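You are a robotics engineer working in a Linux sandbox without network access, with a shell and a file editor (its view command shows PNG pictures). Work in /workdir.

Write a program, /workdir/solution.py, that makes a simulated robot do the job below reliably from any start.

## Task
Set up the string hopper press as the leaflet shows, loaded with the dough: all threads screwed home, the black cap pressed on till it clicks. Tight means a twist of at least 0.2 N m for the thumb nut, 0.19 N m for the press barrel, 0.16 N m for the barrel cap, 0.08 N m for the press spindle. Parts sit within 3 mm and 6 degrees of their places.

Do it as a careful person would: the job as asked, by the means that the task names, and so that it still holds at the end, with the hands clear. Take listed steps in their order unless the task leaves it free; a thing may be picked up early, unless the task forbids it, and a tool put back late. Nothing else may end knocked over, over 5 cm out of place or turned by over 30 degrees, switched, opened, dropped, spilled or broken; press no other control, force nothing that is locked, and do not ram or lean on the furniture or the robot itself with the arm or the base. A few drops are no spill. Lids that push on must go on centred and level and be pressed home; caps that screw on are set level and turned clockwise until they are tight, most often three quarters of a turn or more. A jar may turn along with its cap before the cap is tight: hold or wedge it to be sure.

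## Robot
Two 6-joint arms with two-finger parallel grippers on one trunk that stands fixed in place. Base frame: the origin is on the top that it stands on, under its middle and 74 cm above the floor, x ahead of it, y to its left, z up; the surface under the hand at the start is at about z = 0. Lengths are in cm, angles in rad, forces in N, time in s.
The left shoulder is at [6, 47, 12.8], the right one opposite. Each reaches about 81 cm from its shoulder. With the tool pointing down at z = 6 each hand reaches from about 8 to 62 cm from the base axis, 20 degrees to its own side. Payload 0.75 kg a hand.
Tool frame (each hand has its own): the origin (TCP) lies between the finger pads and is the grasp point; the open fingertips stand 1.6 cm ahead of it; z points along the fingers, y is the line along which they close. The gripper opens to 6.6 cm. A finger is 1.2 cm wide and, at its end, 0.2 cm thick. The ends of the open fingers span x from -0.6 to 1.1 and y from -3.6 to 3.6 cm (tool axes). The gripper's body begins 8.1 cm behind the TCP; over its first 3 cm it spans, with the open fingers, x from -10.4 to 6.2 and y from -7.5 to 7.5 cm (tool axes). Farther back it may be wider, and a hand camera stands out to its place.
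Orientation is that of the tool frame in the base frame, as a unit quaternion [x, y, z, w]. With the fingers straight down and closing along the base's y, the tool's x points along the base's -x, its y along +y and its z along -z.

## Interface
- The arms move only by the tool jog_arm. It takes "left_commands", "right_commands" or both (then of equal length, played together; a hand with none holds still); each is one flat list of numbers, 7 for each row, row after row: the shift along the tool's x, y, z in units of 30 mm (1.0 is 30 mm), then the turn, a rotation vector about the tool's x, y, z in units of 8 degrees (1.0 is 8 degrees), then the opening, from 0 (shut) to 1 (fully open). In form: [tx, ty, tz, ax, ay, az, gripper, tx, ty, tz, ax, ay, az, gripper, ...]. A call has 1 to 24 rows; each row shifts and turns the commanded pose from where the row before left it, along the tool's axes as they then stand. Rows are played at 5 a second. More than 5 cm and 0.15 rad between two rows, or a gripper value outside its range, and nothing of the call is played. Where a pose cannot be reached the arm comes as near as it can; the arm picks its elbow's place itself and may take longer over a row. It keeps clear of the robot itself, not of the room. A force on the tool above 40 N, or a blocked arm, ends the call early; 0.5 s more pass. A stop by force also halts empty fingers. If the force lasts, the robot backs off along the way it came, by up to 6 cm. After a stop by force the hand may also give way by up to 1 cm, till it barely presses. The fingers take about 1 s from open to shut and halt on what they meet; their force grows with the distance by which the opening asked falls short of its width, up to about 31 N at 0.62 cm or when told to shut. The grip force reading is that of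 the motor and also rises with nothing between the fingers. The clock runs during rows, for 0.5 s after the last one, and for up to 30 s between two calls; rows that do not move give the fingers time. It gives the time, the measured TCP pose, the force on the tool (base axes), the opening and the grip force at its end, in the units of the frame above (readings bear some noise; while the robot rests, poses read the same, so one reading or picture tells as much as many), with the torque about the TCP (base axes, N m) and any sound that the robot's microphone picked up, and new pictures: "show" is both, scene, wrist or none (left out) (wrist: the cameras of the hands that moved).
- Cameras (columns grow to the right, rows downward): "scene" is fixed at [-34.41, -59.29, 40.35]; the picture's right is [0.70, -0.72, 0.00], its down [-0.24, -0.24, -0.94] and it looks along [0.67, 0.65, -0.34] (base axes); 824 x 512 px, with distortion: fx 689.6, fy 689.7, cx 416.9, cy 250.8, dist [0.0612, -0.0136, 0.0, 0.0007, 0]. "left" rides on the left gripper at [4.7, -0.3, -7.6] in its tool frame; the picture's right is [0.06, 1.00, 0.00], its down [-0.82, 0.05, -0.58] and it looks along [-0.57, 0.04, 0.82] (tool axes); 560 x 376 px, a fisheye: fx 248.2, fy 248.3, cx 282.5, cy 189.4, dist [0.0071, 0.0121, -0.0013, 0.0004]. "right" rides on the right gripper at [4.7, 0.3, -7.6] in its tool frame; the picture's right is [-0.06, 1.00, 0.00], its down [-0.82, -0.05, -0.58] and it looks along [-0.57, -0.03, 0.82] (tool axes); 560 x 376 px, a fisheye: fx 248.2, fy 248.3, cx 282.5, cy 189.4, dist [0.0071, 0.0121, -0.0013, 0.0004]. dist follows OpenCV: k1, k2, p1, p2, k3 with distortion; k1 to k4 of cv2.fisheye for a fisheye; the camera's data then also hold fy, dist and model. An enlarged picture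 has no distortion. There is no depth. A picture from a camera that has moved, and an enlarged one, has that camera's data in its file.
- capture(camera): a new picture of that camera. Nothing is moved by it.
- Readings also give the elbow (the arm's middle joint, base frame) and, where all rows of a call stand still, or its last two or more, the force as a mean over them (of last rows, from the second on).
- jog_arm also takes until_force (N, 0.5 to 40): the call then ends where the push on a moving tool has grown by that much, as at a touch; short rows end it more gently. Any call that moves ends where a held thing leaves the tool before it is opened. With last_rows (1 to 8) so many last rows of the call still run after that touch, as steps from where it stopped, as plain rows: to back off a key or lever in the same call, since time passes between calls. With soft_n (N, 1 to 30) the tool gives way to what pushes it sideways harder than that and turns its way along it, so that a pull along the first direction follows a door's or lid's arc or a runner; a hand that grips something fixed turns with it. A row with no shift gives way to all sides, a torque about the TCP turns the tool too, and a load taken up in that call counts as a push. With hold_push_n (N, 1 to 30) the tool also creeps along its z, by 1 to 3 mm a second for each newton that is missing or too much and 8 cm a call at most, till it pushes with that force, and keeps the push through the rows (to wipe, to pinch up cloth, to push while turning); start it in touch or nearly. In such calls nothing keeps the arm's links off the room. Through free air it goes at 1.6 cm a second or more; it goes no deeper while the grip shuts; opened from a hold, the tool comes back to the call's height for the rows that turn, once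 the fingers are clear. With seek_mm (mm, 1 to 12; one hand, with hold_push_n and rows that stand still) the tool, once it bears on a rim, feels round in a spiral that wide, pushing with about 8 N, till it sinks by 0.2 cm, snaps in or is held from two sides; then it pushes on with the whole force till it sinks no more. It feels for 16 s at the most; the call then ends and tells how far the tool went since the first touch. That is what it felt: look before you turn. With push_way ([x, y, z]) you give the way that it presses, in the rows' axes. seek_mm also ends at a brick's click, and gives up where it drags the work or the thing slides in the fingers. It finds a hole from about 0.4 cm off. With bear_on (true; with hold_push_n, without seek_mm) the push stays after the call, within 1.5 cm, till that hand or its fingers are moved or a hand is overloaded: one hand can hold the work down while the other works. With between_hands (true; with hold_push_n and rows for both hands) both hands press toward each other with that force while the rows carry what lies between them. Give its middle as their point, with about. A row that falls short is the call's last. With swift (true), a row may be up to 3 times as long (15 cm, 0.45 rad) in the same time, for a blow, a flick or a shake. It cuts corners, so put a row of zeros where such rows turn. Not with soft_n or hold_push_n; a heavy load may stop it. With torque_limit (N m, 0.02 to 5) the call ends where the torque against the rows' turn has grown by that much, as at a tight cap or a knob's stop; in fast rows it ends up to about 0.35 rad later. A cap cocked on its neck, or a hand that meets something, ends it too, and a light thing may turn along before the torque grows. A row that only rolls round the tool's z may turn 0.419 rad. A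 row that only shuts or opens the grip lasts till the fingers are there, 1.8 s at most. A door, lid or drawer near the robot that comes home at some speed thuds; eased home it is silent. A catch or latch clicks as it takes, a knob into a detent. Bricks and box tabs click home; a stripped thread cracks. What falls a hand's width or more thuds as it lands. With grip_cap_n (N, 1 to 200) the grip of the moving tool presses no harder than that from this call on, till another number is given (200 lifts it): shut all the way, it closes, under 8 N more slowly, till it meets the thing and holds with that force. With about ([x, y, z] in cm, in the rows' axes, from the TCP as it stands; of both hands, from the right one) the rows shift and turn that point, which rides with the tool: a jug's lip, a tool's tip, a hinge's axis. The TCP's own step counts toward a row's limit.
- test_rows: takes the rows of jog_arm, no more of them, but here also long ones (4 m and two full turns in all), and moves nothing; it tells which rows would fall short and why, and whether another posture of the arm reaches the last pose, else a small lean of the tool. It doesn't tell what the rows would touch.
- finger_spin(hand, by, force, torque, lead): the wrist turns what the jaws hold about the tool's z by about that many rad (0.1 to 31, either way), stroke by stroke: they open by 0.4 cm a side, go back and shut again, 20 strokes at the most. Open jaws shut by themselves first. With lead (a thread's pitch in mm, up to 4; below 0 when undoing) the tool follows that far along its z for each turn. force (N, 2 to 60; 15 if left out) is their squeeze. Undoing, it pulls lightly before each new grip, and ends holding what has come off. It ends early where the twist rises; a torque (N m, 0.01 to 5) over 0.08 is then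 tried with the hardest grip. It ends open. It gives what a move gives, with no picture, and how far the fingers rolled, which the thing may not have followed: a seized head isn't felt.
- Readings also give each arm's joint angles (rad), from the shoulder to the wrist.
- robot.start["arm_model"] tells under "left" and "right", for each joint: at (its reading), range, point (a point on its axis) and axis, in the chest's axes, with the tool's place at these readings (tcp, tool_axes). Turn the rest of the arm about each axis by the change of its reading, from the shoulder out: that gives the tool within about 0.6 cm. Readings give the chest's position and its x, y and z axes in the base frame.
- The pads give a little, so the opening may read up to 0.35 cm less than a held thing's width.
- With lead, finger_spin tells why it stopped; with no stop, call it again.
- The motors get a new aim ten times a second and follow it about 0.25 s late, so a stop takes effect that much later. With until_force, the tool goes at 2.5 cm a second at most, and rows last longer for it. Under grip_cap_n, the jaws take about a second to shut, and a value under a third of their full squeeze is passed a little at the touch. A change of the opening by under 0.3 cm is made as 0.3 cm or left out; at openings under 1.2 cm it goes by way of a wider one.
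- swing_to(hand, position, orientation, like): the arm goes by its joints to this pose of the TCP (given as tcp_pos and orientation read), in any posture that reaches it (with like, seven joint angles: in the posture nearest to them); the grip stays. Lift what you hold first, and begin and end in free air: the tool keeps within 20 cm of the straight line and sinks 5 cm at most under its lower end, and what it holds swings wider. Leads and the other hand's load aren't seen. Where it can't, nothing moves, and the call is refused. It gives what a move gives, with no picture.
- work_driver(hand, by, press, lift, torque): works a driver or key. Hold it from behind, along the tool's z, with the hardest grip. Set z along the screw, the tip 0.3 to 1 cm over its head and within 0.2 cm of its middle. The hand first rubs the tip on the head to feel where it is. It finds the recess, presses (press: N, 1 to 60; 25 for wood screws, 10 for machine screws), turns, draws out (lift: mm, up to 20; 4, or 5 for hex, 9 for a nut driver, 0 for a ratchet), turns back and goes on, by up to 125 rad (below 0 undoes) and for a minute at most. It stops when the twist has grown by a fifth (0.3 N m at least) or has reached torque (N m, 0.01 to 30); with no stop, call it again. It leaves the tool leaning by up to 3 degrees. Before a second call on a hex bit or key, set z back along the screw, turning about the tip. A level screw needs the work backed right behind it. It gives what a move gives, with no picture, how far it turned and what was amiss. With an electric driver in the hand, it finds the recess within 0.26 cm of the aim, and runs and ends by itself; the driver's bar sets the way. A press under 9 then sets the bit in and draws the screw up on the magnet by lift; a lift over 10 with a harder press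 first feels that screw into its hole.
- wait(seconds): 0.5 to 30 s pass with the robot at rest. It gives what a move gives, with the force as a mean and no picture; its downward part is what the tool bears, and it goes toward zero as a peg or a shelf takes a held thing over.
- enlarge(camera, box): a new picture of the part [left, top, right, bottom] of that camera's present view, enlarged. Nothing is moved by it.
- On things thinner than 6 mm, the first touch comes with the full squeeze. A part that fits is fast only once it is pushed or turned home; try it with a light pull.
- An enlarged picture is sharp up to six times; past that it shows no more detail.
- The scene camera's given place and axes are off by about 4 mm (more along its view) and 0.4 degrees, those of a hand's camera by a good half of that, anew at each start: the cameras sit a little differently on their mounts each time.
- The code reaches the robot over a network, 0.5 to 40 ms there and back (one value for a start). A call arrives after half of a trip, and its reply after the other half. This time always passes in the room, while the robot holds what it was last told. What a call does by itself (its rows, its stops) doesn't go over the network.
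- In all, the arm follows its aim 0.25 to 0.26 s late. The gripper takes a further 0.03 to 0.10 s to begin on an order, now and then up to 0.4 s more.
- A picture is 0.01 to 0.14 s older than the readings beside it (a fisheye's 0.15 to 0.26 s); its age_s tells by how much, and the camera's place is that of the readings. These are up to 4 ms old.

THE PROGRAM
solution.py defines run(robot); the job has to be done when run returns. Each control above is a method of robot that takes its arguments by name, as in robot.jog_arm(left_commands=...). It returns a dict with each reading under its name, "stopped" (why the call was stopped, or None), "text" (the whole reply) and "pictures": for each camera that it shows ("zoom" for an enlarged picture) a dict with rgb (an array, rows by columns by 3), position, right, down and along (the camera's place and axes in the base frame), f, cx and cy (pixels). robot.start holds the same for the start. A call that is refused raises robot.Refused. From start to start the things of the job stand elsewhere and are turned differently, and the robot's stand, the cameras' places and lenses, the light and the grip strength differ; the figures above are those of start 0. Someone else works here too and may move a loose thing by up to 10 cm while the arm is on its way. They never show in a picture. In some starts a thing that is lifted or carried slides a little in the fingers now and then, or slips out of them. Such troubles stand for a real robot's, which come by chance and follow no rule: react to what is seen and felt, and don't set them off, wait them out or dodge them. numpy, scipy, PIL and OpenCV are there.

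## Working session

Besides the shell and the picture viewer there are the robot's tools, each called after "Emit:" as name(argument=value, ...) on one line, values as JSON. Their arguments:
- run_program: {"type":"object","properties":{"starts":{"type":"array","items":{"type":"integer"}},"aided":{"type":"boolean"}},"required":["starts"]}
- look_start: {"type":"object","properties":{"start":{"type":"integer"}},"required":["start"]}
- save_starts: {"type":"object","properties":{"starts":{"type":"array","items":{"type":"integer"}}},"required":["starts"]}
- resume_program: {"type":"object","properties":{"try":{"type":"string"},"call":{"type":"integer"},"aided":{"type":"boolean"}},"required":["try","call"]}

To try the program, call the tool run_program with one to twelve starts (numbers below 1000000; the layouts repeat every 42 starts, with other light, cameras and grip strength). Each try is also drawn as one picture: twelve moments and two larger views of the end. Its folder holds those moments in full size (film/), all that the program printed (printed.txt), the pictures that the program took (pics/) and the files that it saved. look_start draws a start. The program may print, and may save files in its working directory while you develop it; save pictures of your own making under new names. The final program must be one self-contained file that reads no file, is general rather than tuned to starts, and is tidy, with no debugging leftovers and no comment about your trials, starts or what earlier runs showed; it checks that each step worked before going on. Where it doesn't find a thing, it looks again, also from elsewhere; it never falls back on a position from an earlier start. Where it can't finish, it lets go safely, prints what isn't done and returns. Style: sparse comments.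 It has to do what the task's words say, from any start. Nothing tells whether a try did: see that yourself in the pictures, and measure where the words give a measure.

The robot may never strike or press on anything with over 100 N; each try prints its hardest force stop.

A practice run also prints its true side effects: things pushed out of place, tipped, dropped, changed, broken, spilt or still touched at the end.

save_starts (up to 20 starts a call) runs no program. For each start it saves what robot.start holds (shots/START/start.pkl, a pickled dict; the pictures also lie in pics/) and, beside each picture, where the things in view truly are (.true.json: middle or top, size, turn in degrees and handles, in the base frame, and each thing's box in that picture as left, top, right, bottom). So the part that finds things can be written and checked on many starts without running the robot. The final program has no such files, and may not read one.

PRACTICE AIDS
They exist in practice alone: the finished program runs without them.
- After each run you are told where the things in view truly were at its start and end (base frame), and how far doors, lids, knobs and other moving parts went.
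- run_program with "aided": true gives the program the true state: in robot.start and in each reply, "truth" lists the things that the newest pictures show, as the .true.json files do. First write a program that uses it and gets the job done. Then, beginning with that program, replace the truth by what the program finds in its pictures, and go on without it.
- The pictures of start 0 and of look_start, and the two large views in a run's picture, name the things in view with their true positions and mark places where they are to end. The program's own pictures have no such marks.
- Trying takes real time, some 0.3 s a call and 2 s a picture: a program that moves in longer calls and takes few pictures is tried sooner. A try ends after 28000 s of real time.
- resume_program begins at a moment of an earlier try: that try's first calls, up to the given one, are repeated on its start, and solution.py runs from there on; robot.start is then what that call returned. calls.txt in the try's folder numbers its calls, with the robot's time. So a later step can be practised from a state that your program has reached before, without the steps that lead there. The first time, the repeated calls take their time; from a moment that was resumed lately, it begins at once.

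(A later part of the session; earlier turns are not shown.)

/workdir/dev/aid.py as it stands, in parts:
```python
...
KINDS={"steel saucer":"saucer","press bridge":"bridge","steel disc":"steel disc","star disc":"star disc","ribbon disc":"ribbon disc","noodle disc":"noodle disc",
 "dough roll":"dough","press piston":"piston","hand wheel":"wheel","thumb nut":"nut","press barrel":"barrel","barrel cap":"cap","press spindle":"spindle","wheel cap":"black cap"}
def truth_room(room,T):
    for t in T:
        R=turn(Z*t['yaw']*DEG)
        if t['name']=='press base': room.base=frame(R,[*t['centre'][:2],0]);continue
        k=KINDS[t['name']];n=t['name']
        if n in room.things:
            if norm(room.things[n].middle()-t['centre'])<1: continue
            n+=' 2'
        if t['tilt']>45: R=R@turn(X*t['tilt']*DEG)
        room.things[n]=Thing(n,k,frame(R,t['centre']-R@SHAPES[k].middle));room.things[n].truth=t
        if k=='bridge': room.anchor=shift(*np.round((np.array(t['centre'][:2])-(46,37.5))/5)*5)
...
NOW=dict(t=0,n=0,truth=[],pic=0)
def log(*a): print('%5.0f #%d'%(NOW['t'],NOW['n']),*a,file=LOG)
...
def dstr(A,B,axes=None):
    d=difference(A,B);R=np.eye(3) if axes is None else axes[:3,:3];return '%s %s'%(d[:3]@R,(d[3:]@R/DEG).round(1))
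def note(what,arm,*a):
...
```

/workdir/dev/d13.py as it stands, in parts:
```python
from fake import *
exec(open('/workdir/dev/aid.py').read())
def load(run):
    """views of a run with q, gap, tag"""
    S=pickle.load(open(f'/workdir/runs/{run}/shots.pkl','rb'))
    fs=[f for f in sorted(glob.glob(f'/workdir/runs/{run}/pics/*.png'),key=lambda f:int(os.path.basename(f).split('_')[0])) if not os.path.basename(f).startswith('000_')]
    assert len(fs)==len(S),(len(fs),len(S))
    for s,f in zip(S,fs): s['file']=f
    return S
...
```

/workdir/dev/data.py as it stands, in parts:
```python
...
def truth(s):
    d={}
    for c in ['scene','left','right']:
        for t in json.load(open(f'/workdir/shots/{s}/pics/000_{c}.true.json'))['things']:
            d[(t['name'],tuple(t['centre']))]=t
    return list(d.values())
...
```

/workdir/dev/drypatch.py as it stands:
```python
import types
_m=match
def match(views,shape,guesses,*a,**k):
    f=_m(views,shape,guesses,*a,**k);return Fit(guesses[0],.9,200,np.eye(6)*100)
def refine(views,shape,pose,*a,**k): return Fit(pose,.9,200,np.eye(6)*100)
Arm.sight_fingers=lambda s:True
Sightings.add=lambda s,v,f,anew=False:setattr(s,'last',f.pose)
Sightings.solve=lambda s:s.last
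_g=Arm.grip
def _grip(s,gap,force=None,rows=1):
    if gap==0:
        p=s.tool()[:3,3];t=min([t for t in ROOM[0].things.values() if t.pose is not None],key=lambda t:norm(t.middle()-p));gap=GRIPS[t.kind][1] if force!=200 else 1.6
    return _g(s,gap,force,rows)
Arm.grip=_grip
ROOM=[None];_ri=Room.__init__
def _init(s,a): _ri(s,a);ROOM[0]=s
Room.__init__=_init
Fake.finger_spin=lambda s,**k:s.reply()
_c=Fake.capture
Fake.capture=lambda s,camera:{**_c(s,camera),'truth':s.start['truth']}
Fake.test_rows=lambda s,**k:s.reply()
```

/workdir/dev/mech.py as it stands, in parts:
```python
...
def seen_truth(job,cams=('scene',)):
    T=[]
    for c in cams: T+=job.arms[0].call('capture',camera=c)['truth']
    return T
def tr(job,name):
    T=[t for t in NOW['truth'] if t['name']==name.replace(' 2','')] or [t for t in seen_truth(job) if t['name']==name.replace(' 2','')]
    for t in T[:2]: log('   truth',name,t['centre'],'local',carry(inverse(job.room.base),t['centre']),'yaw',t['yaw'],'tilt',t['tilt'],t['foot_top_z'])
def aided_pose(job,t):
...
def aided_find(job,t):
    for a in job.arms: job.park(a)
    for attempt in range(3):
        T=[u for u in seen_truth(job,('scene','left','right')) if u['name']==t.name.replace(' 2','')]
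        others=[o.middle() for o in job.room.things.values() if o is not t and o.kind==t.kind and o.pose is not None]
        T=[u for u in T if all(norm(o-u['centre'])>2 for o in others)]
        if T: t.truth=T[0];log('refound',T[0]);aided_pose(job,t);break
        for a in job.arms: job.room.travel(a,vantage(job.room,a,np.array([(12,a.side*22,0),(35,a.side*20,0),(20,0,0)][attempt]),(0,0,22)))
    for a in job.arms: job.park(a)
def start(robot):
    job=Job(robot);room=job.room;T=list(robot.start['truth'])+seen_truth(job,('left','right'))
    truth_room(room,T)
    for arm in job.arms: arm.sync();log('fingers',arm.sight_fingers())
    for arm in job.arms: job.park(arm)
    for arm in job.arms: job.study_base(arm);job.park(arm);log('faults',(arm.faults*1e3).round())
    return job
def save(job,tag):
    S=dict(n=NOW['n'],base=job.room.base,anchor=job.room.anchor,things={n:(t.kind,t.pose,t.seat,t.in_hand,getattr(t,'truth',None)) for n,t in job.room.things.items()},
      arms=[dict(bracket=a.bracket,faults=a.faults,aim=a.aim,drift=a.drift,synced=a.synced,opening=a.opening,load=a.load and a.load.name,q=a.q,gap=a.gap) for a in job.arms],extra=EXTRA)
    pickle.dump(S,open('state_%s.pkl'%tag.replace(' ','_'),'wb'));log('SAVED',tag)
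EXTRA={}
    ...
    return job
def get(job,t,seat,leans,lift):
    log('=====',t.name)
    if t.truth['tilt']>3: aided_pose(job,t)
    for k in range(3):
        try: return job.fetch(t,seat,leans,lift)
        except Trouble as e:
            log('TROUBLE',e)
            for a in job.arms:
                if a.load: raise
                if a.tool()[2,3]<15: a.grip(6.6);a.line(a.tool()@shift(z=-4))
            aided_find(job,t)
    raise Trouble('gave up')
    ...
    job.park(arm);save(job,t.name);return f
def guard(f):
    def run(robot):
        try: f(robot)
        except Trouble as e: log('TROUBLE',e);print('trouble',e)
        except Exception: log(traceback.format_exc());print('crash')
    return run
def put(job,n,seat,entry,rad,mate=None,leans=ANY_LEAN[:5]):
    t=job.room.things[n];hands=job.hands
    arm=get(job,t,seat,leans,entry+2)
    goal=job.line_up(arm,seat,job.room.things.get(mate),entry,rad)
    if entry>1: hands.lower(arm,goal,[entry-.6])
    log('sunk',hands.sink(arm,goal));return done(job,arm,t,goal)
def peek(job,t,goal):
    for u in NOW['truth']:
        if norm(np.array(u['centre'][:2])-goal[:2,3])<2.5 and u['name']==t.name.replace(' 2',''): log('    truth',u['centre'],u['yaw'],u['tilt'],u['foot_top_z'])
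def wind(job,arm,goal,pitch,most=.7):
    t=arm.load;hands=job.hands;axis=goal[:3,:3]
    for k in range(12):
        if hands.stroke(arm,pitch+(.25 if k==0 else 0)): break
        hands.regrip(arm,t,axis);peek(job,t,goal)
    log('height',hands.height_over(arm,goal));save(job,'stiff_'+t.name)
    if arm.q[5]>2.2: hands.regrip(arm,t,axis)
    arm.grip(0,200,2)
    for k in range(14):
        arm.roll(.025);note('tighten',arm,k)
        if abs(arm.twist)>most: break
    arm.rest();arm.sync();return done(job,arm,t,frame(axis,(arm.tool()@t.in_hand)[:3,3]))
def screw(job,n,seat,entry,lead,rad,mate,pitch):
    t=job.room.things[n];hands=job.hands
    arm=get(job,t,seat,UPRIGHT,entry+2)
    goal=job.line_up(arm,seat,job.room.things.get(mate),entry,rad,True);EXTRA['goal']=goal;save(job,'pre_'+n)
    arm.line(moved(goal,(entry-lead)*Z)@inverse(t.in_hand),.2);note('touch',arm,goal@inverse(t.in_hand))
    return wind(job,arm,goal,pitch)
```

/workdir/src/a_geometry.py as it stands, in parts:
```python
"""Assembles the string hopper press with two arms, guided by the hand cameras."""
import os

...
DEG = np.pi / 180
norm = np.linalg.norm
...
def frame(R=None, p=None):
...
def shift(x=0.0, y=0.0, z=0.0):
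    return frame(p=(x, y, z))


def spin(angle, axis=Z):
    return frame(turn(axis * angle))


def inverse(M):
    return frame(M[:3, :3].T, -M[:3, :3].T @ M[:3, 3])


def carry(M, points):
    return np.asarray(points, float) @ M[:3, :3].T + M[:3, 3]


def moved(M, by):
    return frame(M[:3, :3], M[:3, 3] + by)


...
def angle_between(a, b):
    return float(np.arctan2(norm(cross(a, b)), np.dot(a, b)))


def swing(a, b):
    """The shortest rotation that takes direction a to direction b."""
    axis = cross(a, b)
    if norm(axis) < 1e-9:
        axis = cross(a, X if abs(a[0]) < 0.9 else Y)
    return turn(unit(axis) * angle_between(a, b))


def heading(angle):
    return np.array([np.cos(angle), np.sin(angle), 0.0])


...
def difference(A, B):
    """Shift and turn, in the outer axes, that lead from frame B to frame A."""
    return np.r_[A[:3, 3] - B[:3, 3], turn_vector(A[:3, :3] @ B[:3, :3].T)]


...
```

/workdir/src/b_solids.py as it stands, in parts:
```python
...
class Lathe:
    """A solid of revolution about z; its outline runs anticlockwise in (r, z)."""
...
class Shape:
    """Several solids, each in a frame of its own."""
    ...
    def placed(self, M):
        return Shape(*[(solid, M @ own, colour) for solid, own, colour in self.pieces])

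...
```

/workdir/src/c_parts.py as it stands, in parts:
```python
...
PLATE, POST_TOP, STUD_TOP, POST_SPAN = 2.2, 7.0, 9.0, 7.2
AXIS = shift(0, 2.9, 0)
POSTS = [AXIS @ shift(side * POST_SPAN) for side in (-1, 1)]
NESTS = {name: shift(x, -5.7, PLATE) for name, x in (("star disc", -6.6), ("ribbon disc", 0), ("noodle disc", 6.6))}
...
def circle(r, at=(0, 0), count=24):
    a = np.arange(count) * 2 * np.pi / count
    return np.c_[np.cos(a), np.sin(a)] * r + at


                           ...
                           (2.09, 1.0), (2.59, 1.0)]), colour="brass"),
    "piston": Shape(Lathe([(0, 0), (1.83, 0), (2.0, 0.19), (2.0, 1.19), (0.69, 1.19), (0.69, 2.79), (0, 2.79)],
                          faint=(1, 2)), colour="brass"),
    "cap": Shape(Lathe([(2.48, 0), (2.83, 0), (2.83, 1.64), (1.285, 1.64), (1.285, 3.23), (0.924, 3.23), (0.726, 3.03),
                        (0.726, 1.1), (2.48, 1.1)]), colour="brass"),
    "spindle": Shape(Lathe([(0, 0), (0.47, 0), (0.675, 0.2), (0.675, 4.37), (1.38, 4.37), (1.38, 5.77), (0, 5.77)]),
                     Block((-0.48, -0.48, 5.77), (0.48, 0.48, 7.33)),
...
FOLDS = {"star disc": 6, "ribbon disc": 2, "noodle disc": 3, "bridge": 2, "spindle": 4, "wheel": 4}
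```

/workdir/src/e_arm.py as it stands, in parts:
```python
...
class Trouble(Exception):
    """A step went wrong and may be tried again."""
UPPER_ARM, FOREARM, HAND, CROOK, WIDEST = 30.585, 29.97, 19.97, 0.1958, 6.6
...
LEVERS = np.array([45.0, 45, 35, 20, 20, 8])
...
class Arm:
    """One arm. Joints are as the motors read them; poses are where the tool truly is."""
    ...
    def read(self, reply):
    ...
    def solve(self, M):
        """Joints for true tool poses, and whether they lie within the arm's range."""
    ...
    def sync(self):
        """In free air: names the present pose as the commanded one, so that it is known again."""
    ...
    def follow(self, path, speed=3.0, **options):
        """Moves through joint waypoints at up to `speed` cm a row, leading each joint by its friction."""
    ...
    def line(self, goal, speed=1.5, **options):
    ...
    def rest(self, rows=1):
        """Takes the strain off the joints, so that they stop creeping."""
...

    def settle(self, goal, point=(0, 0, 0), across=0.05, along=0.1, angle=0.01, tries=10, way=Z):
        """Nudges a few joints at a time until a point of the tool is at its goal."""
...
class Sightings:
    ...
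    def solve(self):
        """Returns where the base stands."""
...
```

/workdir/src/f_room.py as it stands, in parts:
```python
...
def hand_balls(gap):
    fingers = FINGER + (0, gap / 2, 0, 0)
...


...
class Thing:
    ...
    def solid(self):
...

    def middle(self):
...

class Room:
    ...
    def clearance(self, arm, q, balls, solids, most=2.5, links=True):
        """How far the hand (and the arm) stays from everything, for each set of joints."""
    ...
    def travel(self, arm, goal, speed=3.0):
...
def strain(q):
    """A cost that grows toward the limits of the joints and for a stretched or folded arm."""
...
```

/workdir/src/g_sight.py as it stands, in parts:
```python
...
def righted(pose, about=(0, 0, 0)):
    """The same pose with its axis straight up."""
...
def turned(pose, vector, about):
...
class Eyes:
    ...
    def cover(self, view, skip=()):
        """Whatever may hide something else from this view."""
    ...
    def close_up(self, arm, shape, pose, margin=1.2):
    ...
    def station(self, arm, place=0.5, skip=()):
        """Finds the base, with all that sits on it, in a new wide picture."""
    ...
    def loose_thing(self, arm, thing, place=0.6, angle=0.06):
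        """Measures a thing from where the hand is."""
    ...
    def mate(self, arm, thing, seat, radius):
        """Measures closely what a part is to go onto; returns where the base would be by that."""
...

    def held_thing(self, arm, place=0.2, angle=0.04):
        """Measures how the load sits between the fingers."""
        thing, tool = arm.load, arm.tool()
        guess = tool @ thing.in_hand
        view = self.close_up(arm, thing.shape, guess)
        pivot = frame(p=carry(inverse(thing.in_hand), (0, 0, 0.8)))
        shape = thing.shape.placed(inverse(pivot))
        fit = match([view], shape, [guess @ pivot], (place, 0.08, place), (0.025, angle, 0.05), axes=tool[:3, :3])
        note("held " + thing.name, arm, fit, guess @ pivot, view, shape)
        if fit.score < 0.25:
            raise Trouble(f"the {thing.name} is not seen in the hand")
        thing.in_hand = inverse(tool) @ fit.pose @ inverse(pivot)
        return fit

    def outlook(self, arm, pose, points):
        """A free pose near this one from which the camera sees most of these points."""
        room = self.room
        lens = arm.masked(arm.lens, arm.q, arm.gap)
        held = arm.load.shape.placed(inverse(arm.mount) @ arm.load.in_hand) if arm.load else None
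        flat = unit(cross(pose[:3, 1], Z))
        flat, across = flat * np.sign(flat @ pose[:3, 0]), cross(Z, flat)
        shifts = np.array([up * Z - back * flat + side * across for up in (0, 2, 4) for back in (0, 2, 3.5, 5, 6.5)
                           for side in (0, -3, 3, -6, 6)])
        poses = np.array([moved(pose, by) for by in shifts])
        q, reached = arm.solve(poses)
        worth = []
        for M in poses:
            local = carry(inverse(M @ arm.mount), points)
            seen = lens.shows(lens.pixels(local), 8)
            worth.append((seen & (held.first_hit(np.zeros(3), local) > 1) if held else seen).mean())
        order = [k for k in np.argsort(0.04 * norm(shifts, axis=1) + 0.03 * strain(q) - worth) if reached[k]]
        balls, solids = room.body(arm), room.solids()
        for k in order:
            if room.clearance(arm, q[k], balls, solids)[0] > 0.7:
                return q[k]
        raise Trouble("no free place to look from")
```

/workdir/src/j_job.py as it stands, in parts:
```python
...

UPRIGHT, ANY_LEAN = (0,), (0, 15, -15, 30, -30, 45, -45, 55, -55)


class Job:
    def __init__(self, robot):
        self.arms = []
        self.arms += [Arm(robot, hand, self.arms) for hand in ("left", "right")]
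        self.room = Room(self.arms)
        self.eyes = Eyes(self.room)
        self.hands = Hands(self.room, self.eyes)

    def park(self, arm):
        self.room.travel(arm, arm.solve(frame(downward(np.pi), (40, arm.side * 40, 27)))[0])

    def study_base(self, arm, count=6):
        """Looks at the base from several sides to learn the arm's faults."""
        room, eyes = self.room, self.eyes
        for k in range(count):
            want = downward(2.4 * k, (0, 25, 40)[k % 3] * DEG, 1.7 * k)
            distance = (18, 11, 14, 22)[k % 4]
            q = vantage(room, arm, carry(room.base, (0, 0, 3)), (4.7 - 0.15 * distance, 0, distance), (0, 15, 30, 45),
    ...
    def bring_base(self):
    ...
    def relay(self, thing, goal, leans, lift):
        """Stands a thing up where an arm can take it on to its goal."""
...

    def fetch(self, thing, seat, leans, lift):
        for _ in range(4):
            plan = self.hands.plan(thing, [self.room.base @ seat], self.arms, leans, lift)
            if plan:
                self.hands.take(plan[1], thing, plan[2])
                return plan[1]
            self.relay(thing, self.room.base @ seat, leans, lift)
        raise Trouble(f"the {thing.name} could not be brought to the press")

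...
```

```bash
cd /workdir; python - <<'E'
p='src/c_parts.py';s=open(p).read()
a=s.index('    "cap": Shape(');b=s.index('    "spindle": Shape(')
s=s[:a]+'''    "cap": Shape(Lathe([(2.5, 0), (2.85, 0), (2.85, 1.72), (1.3, 1.72), (1.3, 3.32), (0.93, 3.32), (0.735, 3.12),
                        (0.735, 1.1), (2.5, 1.1)]), colour="brass"),
'''+s[b:]
s=s.replace("(1.83, 0), (2.0, 0.19), (2.0, 1.19), (0.69, 1.19), (0.69, 2.79), (0, 2.79)","(1.83, 0), (2.01, 0.19), (2.01, 1.23), (0.7, 1.23), (0.7, 2.83), (0, 2.83)")
open(p,'w').write(s)

p='src/g_sight.py';s=open(p).read()
a=s.index('    def held_thing(');b=s.index('    def outlook(')
s=s[:a]+'''    def held_thing(self, arm):
        """Measures how the load sits between the fingers; it may have swung about them."""
        thing, tool = arm.load, arm.tool()
        pivot = frame(p=carry(inverse(thing.in_hand), (0.3, 0, 1.0)))
        shape, guess = thing.shape.placed(inverse(pivot)), tool @ thing.in_hand @ pivot
        view = self.close_up(arm, shape, guess)
        fit = match([view], shape, [guess], (0.2, 0.08, 0.15), (0.025, 0.05, 0.08), axes=tool[:3, :3])
        swung = [turned(guess, tool[:3, 1] * a * DEG, (0, 0, 0)) for a in (0, 8, -8, 17, -17, 28, -28, 40, -40, 55, -55)]
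        other = match([view], shape, swung, (0.4, 0.15, 0.4), (0.05, 0.12, 0.12), axes=tool[:3, :3])
        fit = other if other.score > fit.score + 0.06 else fit
        note("held " + thing.name, arm, fit, guess, view, shape)
        if fit.score < 0.25:
            raise Trouble(f"the {thing.name} is not seen in the hand")
        thing.in_hand = inverse(tool) @ fit.pose @ inverse(pivot)
        return fit

'''+s[b:]
open(p,'w').write(s)
E
cat > src/h_hands.py <<'E'


# ---------------------------------------------------------------- taking, setting down and screwing

Grip = namedtuple("Grip", "height leaning_height width past force")
GRIPS = {
    **{name: Grip(0.75, 0.7, 4.0, 0.4, 20) for name in [*NESTS, "steel disc"]},
    "saucer": Grip(1.6, 1.6, 0.1, 0.4, 31), "bridge": Grip(0.24, 0.24, 5.58, 0.6, 31),
    "nut": Grip(1.2, 1.2, 2.75, 0.85, 31), "dough": Grip(3.2, 2.8, 3.4, 1.0, 4), "barrel": Grip(7.5, 5.0, 4.8, 0.9, 31),
    "piston": Grip(2.3, 2.2, 1.38, 0.5, 31), "cap": Grip(2.6, 2.6, 2.57, 0.6, 31),
    "spindle": Grip(5.07, 5.07, 2.76, 0.7, 31), "wheel": Grip(1.2, 1.2, 2.61, 0.4, 31),
    "black cap": Grip(0.8, 0.8, 2.0, 0.45, 20),
}
Thread = namedtuple("Thread", "pitch length tight")
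THREADS = {"nut": Thread(0.125, 0.77, 0.2), "barrel": Thread(0.2, 0.5, 0.19), "cap": Thread(0.2, 0.5, 0.16),
           "spindle": Thread(0.4, 2.0, 0.08)}
TIPS, PAD_MIDDLE, STROKE = 1.55, 0.36, 2.85
FLIP = np.diag([-1.0, 1, -1, 1])


def grasps(kind, leans):
    """Tool frames in a part's own frame, and how far each leans from its axis."""
    grip, frames, slants = GRIPS[kind], [], []
    for lean in leans:
        place = shift(z=grip.leaning_height if abs(lean) > 20 else grip.height)
        if kind == "saucer":
            place = shift(0, 4.44) @ place @ spin(-15 * DEG, X)
        pad = shift(-0.07 if kind in THREADS and not lean else -PAD_MIDDLE, 0, grip.past - TIPS)
        for roll in (0, np.pi) if kind == "bridge" else np.arange(24) * np.pi / 12:
            for half in (0, np.pi) if kind == "saucer" else (0,):
                frames.append(spin(roll) @ place @ spin(lean * DEG, Y) @ FLIP @ spin(half) @ pad)
                slants.append(abs(lean))
    return np.array(frames), np.array(slants)


def likenesses(kind):
    """The turns that leave a part looking the same."""
    folds = FOLDS[kind] if kind in FOLDS and kind != "spindle" else 24
    return np.array([spin(2 * np.pi * k / folds) for k in range(folds)])


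def approach_gap(kind):
    return min(GRIPS[kind].width + 1.3, WIDEST)


class Hands:
    def __init__(self, room, eyes):
        self.room, self.eyes = room, eyes

    def costs(self, arm, poses, lift):
        """Joints and strain for tool poses that also have to be reached from `lift` cm above."""
        q, reached = arm.solve(poses)
        above = poses.copy()
        above[..., 2, 3] += lift
        high, also = arm.solve(above)
        good = reached & also & (abs(high - q).max(-1) < 0.8)
        return q, np.where(good, np.maximum(strain(q), strain(high)), np.inf)

    def room_for(self, arm, pose, kind, solids, links=True):
        """How clear the open hand stays on its way in to a pose."""
        q, reached = arm.solve([pose @ shift(z=-back) for back in (0, 1.2, 3.5)])
        return self.room.clearance(arm, q, hand_balls(approach_gap(kind)), solids, 1.0, links).min() if reached.all() else -1

    def plan(self, thing, goals, arms, leans, lift, liking=None):
        """The best arm and grasp for taking a thing from where it lies to one of the goals."""
        frames, slants = grasps(thing.kind, leans)
        goals = (np.asarray(goals)[:, None] @ likenesses(thing.kind)).reshape(-1, 4, 4)
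        options = []
        for arm in arms:
            taking = self.costs(arm, thing.pose @ frames, 3.0)[1] + slants / 15
            taking = taking + (liking(arm, thing.pose @ frames) if liking else 0)
            for k in np.flatnonzero(np.isfinite(taking)):
                setting = self.costs(arm, goals @ frames[k], lift)[1]
                if np.isfinite(setting).any():
                    options.append((taking[k] + setting.min(), arm, frames[k], setting))
        there = self.room.solids([thing])
        best = None
        for cost, arm, grasp, setting in sorted(options, key=lambda option: option[0]):
            if best and cost > best[0]:
                break
            space = min(self.room_for(arm, thing.pose @ grasp, thing.kind, there),
                        self.room_for(arm, thing.pose @ grasp, thing.kind, thing.solid(), False) + 0.3)
            if space < 0.05:
                continue
            for k in np.argsort(setting)[:12]:
                if np.isfinite(setting[k]) and self.room_for(arm, goals[k] @ grasp, thing.kind, there) > -0.1:
                    cost += setting[k] - setting.min() + 4 * max(0.6 - space, 0)
                    if not best or cost < best[0]:
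                        best = cost, arm, grasp, goals[k]
                    break
        return best

    def close(self, arm, thing):
        grip, held = GRIPS[thing.kind], inverse(arm.tool()) @ thing.pose
        arm.grip(0, grip.force, 2)
        if abs(arm.gap - grip.width) > 0.45:
            raise Trouble(f"the fingers missed the {thing.name}")
        if thing.kind != "saucer":
            held[1, 3] -= carry(held, (0, 0, grip.height))[1]
        arm.load, thing.in_hand, thing.pose, thing.seat = thing, held, None, None

    def take(self, arm, thing, grasp):
        """Measures the thing from just above it, closes the fingers on it and lifts it."""
        arm.grip(max(approach_gap(thing.kind), 4.5))
        for _ in range(3):
            before = thing.pose
            self.room.travel(arm, arm.solve(thing.pose @ grasp @ shift(z=-3.5))[0])
            arm.rest()
            self.eyes.loose_thing(arm, thing)
            if norm(difference(thing.pose @ grasp, before @ grasp)[:3]) < 1.2:
                break
        goal = thing.pose @ grasp
        arm.opening = approach_gap(thing.kind) / WIDEST
        arm.line(goal @ shift(z=-1.6))
        arm.settle(goal @ shift(z=-1.6), (0, 0, 1), 0.2, 0.5, 0.03, 4, goal[:3, 2])
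        arm.line(goal @ shift(z=-0.1), 0.5)
        arm.settle(goal, (0, 0, 1), 0.06 if thing.kind in THREADS else 0.12, 0.1, 0.02, 10, goal[:3, 2])
        arm.rest()
        self.close(arm, thing)
        note("grip", arm, goal)
        arm.line(moved(arm.tool(), 3.0 * Z), 1.0)
        arm.rest()
        self.eyes.held_thing(arm)

    def placing(self, arm, goal, lift, wound=False):
        """Of all the turns of the load that look the same at the goal, the one the arm manages best."""
        thing, solids = arm.load, self.room.solids()
        poses = goal @ likenesses(thing.kind) @ inverse(thing.in_hand)
        q, cost = self.costs(arm, poses, lift)
        cost = cost + (abs(q[:, 5] + 2.5) if wound else norm((q - arm.q) * LEVERS, axis=1) / 100)
        space = np.array([self.room_for(arm, pose, thing.kind, solids) if np.isfinite(c) else -1
                          for pose, c in zip(poses, cost)])
        if space.max() < -0.25:
            raise Trouble(f"the {thing.name} cannot be set down as it is held")
        return likenesses(thing.kind)[np.argmin(np.where(space < -0.25, np.inf, cost - 4 * np.minimum(space, 0.6)))]

    def lower(self, arm, goal, heights, across=0.05):
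        """Brings the load down over its goal, lining it up at each of the heights."""
        back, foot = inverse(arm.load.in_hand), arm.load.in_hand[:3, 3]
        for height in heights:
            arm.line(moved(goal, height * Z) @ back, 0.6)
            arm.settle(moved(goal, height * Z) @ back, foot, across, 0.15, 0.012)

    def height_over(self, arm, goal):
        return (arm.tool() @ arm.load.in_hand)[2, 3] - goal[2, 3]

    def sink(self, arm, goal, slack=0.15):
        """Presses the load lightly into its place, stirring it where it sticks."""
        back = inverse(arm.load.in_hand)
        for press, stir in ((0.05, 0), (0.3, 0), (0.3, 0.2), (0.4, 0.4)):
            depth = max(self.height_over(arm, goal) - 0.3, 0) if stir else 0
            path = [moved(goal, stir * heading(a) * (a < 7) + (depth - press) * Z) @ back
                    for a in np.arange(10 if stir else 1) * 0.8]
            arm.follow(arm.solve(path)[0], 0.25)
            note("sink", arm, goal @ back, press)
            if self.height_over(arm, goal) < slack:
                break
        arm.rest()
        return self.height_over(arm, goal) < slack

    def release(self, arm):
        thing = arm.load
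        thing.pose, arm.load = arm.tool() @ thing.in_hand, None
        arm.grip(approach_gap(thing.kind), rows=2)

    def let_go(self, arm):
        self.release(arm)
        arm.line(arm.tool() @ shift(z=-3.5), 0.8)

    def set_down(self, arm, goal):
        goal = goal @ self.placing(arm, goal, 3.0)
        self.room.travel(arm, arm.solve(moved(goal, 2.5 * Z) @ inverse(arm.load.in_hand))[0])
        arm.rest()
        self.eyes.held_thing(arm)
        self.lower(arm, goal, [0.8], 0.3)
        arm.line(moved(goal, -0.25 * Z) @ inverse(arm.load.in_hand), 0.25)
        note("down", arm, goal @ inverse(arm.load.in_hand))
        arm.rest()
        thing = arm.load
        self.let_go(arm)
        thing.pose = frame(goal[:3, :3], np.r_[thing.pose[:2, 3], goal[2, 3]])

    def centre_on(self, arm, thing, axis):
        """Rolls the open hand back, sees the part from two sides on the way, and grips it on the roll axis."""
        grip, views = GRIPS[thing.kind], []
        pose = frame(axis, carry(thing.pose, (0, 0, grip.height))) @ shift(z=-grip.height)
        for roll in (np.pi - STROKE, -STROKE):
            arm.roll(roll - arm.q[5])
            views.append(self.eyes.close_up(arm, thing.shape, pose))
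        others = self.eyes.cover(views[0], [thing])
        turns = np.arange(8) * np.pi / 16 if thing.kind == "spindle" else [0]
        fit = match(views, thing.shape, [pose @ spin(a) for a in turns], 0.2, (0.004, 0.004, 0.1), others)
        note("regrip", arm, fit, pose, views[-1], thing.shape, others)
        if fit.score < 0.2:
            raise Trouble(f"the {thing.name} is not seen between the fingers")
        thing.pose, tool = fit.pose, arm.tool()
        goal = frame(swing(tool[:3, 2], -axis[:, 2]) @ tool[:3, :3], carry(fit.pose, (0, 0, grip.height)))
        goal = goal @ shift(-0.07, 0, grip.past - TIPS)
        if norm(difference(goal, tool)[:3]) > 0.8:
            arm.line(goal, 0.5)
        arm.settle(goal, (0, 0, 1), 0.06, 0.15, 0.015)
        note("centred", arm, goal)
        arm.rest()
        self.close(arm, thing)

    def stroke(self, arm, sink):
        """Turns the load clockwise as far as the wrist goes, bearing down on it; tells whether it got stiff."""
        for part in (0.5, 1.0):
            arm.follow(arm.solve([moved(arm.tool(), -sink / 2 * Z)])[0], 0.3)
            stiff = arm.roll(part * (STROKE - arm.q[5]), 0.3, torque_limit=0.1)
            note("stroke", arm, stiff)
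            if stiff:
                return True
        return False

    def tighten(self, arm, tight):
        """Turns on in small steps; tells whether the twist passed `tight` with a margin."""
        twists = []
        while len(twists) < 12 and arm.q[5] < 3.0:
            arm.roll(0.025)
            twists.append(arm.twist)
            note("tighten", arm, len(twists))
            if np.mean(twists[-2:]) > 1.6 * tight + 0.12 and len(twists) > 1:
                break
        arm.roll(-max(twists[-1], 0) / 10)
        return np.mean(sorted(twists)[-3:]) > tight + 0.03

    def screw(self, arm, thing, goal):
        """Screws a part that sits on its thread down until it is tight."""
        thread = THREADS[thing.kind]
        for _ in range(int(thread.length / thread.pitch * 1.3) + 6):
            if not arm.load:
                self.centre_on(arm, thing, goal[:3, :3])
            tight = self.stroke(arm, thread.pitch) and arm.q[5] < 2.6 and self.tighten(arm, thread.tight)
            note("height", arm, self.height_over(arm, goal))
            arm.rest()
            self.release(arm)
            arm.sync()
            if tight:
                return arm.line(arm.tool() @ shift(z=-3.5), 0.8)
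        raise Trouble(f"the {thing.name} does not get tight")
E
sed -i 's/^import os$/import os\nfrom collections import namedtuple/' src/a_geometry.py
python - <<'E'
p='/workdir/src/j_job.py';s=open(p).read()
s=s.replace('''UPRIGHT, ANY_LEAN = (0,), (0, 15, -15, 30, -30, 45, -45, 55, -55)
''','''UPRIGHT, ANY_LEAN = (0,), (0, 15, -15, 30, -30, 45, -45, 55, -55)
# a part's home (on the base, or on the spindle), what it goes onto, and the height and radius of that mouth
Step = namedtuple("Step", "name home mate entry radius")
STEPS = [
    *[Step(name, home, None, 0.3, 2.4) for name, home in NESTS.items()],
    Step("saucer", AXIS @ shift(z=PLATE), None, 0.3, 4.0),
    Step("bridge", AXIS @ shift(z=POST_TOP), None, 2.0, 7.5),
    Step("first nut", POSTS[0] @ shift(z=7.48), None, 1.52, 0.8),
    Step("second nut", POSTS[1] @ shift(z=7.48), None, 1.52, 0.8),
    Step("steel disc", AXIS @ shift(z=7.91), "bridge", 0.5, 2.3),
    Step("dough", AXIS @ shift(z=8.19), "steel disc", 0.8, 2.0),
    Step("barrel", AXIS @ shift(z=7.48), "bridge", 0.93, 2.5),
    Step("piston", AXIS @ shift(z=12.99), "barrel", 3.03, 2.3),
    Step("cap", AXIS @ shift(z=14.92), "barrel", 1.1, 2.4),
    Step("spindle", AXIS @ shift(z=15.8), "cap", 2.44, 1.0),
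    Step("wheel", shift(z=5.77), "spindle", 1.56, 1.2),
    Step("black cap", shift(z=7.33), "spindle", 0.95, 1.0),
]
OVERHEAD = {"barrel": 5.5, "wheel": 2.5}
''')
a=s.index('    def fetch(')
s=s[:a]+'''    def home(self, step):
        return self.room.things["spindle"].seat @ step.home if step.mate == "spindle" else step.home

    def fetch(self, thing, step):
        lift = OVERHEAD.get(step.name, step.entry) + 2.0
        for _ in range(4):
            goal = self.room.base @ self.home(step)
            for leans in (UPRIGHT, ANY_LEAN):
                plan = self.hands.plan(thing, [goal], self.arms, leans, lift)
                if plan:
                    self.hands.take(plan[1], thing, plan[2])
                    return plan[1]
            self.relay(thing, goal, ANY_LEAN, lift)
        raise Trouble(f"the {thing.name} could not be brought to the press")

    def line_up(self, arm, step):
        """Holds the load just over the mouth of its seat; returns its pose at home."""
        room, eyes, hands, thing = self.room, self.eyes, self.hands, arm.load
        top, seat = OVERHEAD.get(step.name, step.entry), self.home(step)
        seat = seat @ hands.placing(arm, room.base @ seat, top + 2.0, thing.kind in THREADS and in_line(thing))
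        mouth = seat @ shift(z=step.entry)
        points = carry(room.base @ mouth, np.c_[circle(step.radius), np.zeros(24)])
        room.travel(arm, eyes.outlook(arm, room.base @ seat @ shift(z=top + 2.0) @ inverse(thing.in_hand), points))
        arm.rest()
        eyes.station(arm)
        goal = eyes.mate(arm, room.things.get(step.mate), mouth, max(step.radius + 1.5, 4.0)) @ seat
        eyes.held_thing(arm)
        room.travel(arm, arm.solve(moved(goal, (top + 1.5) * Z) @ inverse(thing.in_hand))[0], 1.5)
        hands.lower(arm, goal, np.linspace(top, step.entry, 2 + int((top - step.entry) / 1.6))[:-1][:4 * (top > step.entry)] + 0.25, 0.1)
        hands.lower(arm, goal, [step.entry + 0.25])
        return goal

    def insert(self, arm, step):
        hands, thing = self.hands, arm.load
        goal = self.line_up(arm, step)
        thread = THREADS.get(thing.kind)
        end = moved(goal, thread.length * Z) if thread else goal
        if step.entry - (end[2, 3] - goal[2, 3]) > 1.0:
            hands.lower(arm, goal, [step.entry - 0.6], 0.1)
        note("sunk", arm, hands.sink(arm, end))
        return goal

    def reach_over(self, thing, goal):
        """Puts an open hand straight over a part that sits on its thread."""
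        frames = grasps(thing.kind, UPRIGHT)[0]
        options = []
        for arm in self.arms:
            q, cost = self.hands.costs(arm, righted(thing.pose) @ frames, 3.0)
            options += [(c + abs(joints[5] - np.pi + STROKE), arm, pose) for joints, c, pose in zip(q, cost, righted(thing.pose) @ frames)]
        cost, arm, pose = min(options, key=lambda option: option[0])
        if not np.isfinite(cost):
            raise Trouble(f"no arm can turn the {thing.name}")
        arm.grip(approach_gap(thing.kind))
        self.room.travel(arm, arm.solve(pose @ shift(z=-2.5))[0])
        return arm


def in_line(thing):
    return angle_between(thing.in_hand[:3, 2], -Z) < 4 * DEG
'''
open(p,'w').write(s)
p='/workdir/dev/aid.py';s=open(p).read()
s=s.replace('''        k=KINDS[t['name']];n=t['name']
        if n in room.things:
            if norm(room.things[n].middle()-t['centre'])<1: continue
            n+=' 2'
''','''        n=k=KINDS[t['name']]
        if any(o.kind==k and norm(o.middle()-t['centre'])<1 for o in room.things.values()): continue
        if k=='nut': n='second nut' if 'first nut' in room.things else 'first nut'
''')
s+='''_settle=Arm.settle
def _ls(self,goal,point=(0,0,0),*a,**k):
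    n=NOW['n'];m=dstr(self.tool()@frame(p=point),goal@frame(p=point));r=_settle(self,goal,point,*a,**k)
    print(NOW['n'],self.hand[0],r,NOW['n']-n,m,'->',dstr(self.tool()@frame(p=point),goal@frame(p=point)),a[:3],file=SL);return r
SL=open('settle.txt','w',buffering=1);Arm.settle=_ls
_send=Arm.send;SENT=open('sent.txt','w',buffering=1)
def _lsend(self,aims,**o):
    q0=self.q;r=_send(self,aims,**o);print(NOW['n'],int(self.side),len(aims),int(bool(self.load)),*np.r_[q0,self.aim,self.q].round(5),file=SENT);return r
Arm.send=_lsend
'''
open(p,'w').write(s)
p='/workdir/dev/mech.py';s=open(p).read()
s=s[:s.index('def get(job')]
s=s.replace('''    T=[t for t in NOW['truth'] if t['name']==name.replace(' 2','')] or [t for t in seen_truth(job) if t['name']==name.replace(' 2','')]
    for t in T[:2]:''','''    T=[t for t in NOW['truth'] if KINDS.get(t['name'],'base')==name]
    for t in T[:2]:''').replace("if u['name']==t.name.replace(' 2','')]","if KINDS.get(u['name'])==t.kind]")
s+='''def guard(f):
    def run(robot):
        try: f(robot)
        except Trouble as e: log('TROUBLE',e);print('trouble',e)
        except Exception: log(traceback.format_exc());print('crash')
    return run
def check(job,arm,t,goal):
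    room=job.room;t.pose=frame(goal[:3,:3],np.r_[goal[:2,3],t.pose[2,3]]);t.seat=inverse(room.base)@t.pose;arm.rest()
    job.eyes.station(arm,skip=[t]);v=job.eyes.close_up(arm,t.shape,t.pose);o=job.eyes.cover(v,[t])
    f=match([v],t.shape,[t.pose@spin(a) for a in (np.arange(8)*np.pi/16 if t.kind=='spindle' else [0])],.2,(.03,.03,.12),o);note('check '+t.name,arm,f,t.pose,v,t.shape,o);tr(job,t.kind)
    t.pose=f.pose;t.seat=inverse(room.base)@t.pose;log('   seat',t.seat[:3,3])
def do(job,step):
    t=job.room.things[step.name];hands=job.hands;log('=====',t.name)
    if t.truth['tilt']>3 and t.pose is not None: aided_pose(job,t)
    for k in range(4):
        try:
            arm=next((a for a in job.arms if a.load),None) or job.fetch(t,step);save(job,'held_'+t.name);goal=job.insert(arm,step);break
        except Trouble as e:
            log('TROUBLE',e)
            for a in job.arms:
                if a.load and abs(a.gap-GRIPS[t.kind].width)<.4: raise
                if a.load: a.load=None;a.grip(6.6)
                elif a.tool()[2,3]<15: a.grip(6.6);a.line(a.tool()@shift(z=-4))
            aided_find(job,t)
    EXTRA['goal']=goal;save(job,'in_'+t.name)
    if t.kind in THREADS:
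        if not in_line(t):
            hands.let_go(arm);check(job,arm,t,goal);job.park(arm);arm=job.reach_over(t,goal);arm.rest();t.seat=inverse(job.room.base)@t.pose;seat=inverse(job.room.base)@goal;job.eyes.station(arm);goal=job.room.base@seat
        hands.screw(arm,t,goal)
    else: hands.let_go(arm)
    check(job,arm,t,goal);job.park(arm);save(job,t.name)
'''
open(p,'w').write(s)
E
cat > dev/m_mech.py <<'E'
@guard
def run(robot):
    job=start(robot);room=job.room
    job.bring_base();log('base',room.base[:2,3]);save(job,'base')
    for step in STEPS:
        if step.name in ('bridge','steel disc','dough','barrel','piston','cap','spindle','wheel','black cap'): do(job,step)
E
sed -i 's/gap=GRIPS\[t.kind\]\[1\]/gap=GRIPS[t.kind].width/' dev/drypatch.py; cat >> dev/drypatch.py <<'E'
Hands.stroke=lambda s,arm,sink:(arm.roll(1-arm.q[5]),True)[1]
Hands.tighten=lambda s,arm,t:True
E
time python dev/dry.py 3,2,13,7,9,17 dev/aid.py dev/drypatch.py dev/mech.py dev/m_mech.py; grep -A8 "Traceback" /tmp/w/log.txt | cut -c1-150 | head -30;  grep  "TROUBLE" /tmp/w/log.txt | head
```

```text
crash
start 3 sim 743 calls 564 pics 111 cpu 48.6
crash
start 2 sim 764 calls 582 pics 114 cpu 42.9
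crash
start 13 sim 730 calls 563 pics 111 cpu 54.4
crash
start 7 sim 829 calls 596 pics 115 cpu 37.9
crash
start 9 sim 713 calls 567 pics 113 cpu 49.5
crash
start 17 sim 239 calls 170 pics 47 cpu 7.0
  743 #564 Traceback (most recent call last):
  File "dev/mech.py", line 55, in run
  File "dev/m_mech.py", line 6, in run
    for n in map(int,sys.argv[1].split(',')):
    
  File "dev/mech.py", line 77, in do
UnboundLocalError: cannot access local variable 'goal' where it is not associated with a value

    1 #567 fingers True
--
  764 #1146 Traceback (most recent call last):
  File "dev/mech.py", line 55, in run
  File "dev/m_mech.py", line 6, in run
    for n in map(int,sys.argv[1].split(',')):
    
  File "dev/mech.py", line 77, in do
UnboundLocalError: cannot access local variable 'goal' where it is not associated with a value

    1 #1149 fingers True
--
  730 #1709 Traceback (most recent call last):
  File "dev/mech.py", line 55, in run
  File "dev/m_mech.py", line 6, in run
    for n in map(int,sys.argv[1].split(',')):
    
  File "dev/mech.py", line 77, in do
UnboundLocalError: cannot access local variable 'goal' where it is not associated with a value

    1 #1712 fingers True
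--
  399 #280 TROUBLE the piston could not be brought to the press
  511 #371 TROUBLE the piston could not be brought to the press
  622 #462 TROUBLE the piston could not be brought to the press
  734 #553 TROUBLE the piston could not be brought to the press
  448 #878 TROUBLE the piston could not be brought to the press
  552 #965 TROUBLE the piston could not be brought to the press
  656 #1052 TROUBLE the piston could not be brought to the press
  760 #1139 TROUBLE the piston could not be brought to the press
  393 #1425 TROUBLE the piston could not be brought to the press
  502 #1516 TROUBLE the piston could not be brought to the press
real	4m0.870s
user	3m56.825s
sys	0m0.415s
```

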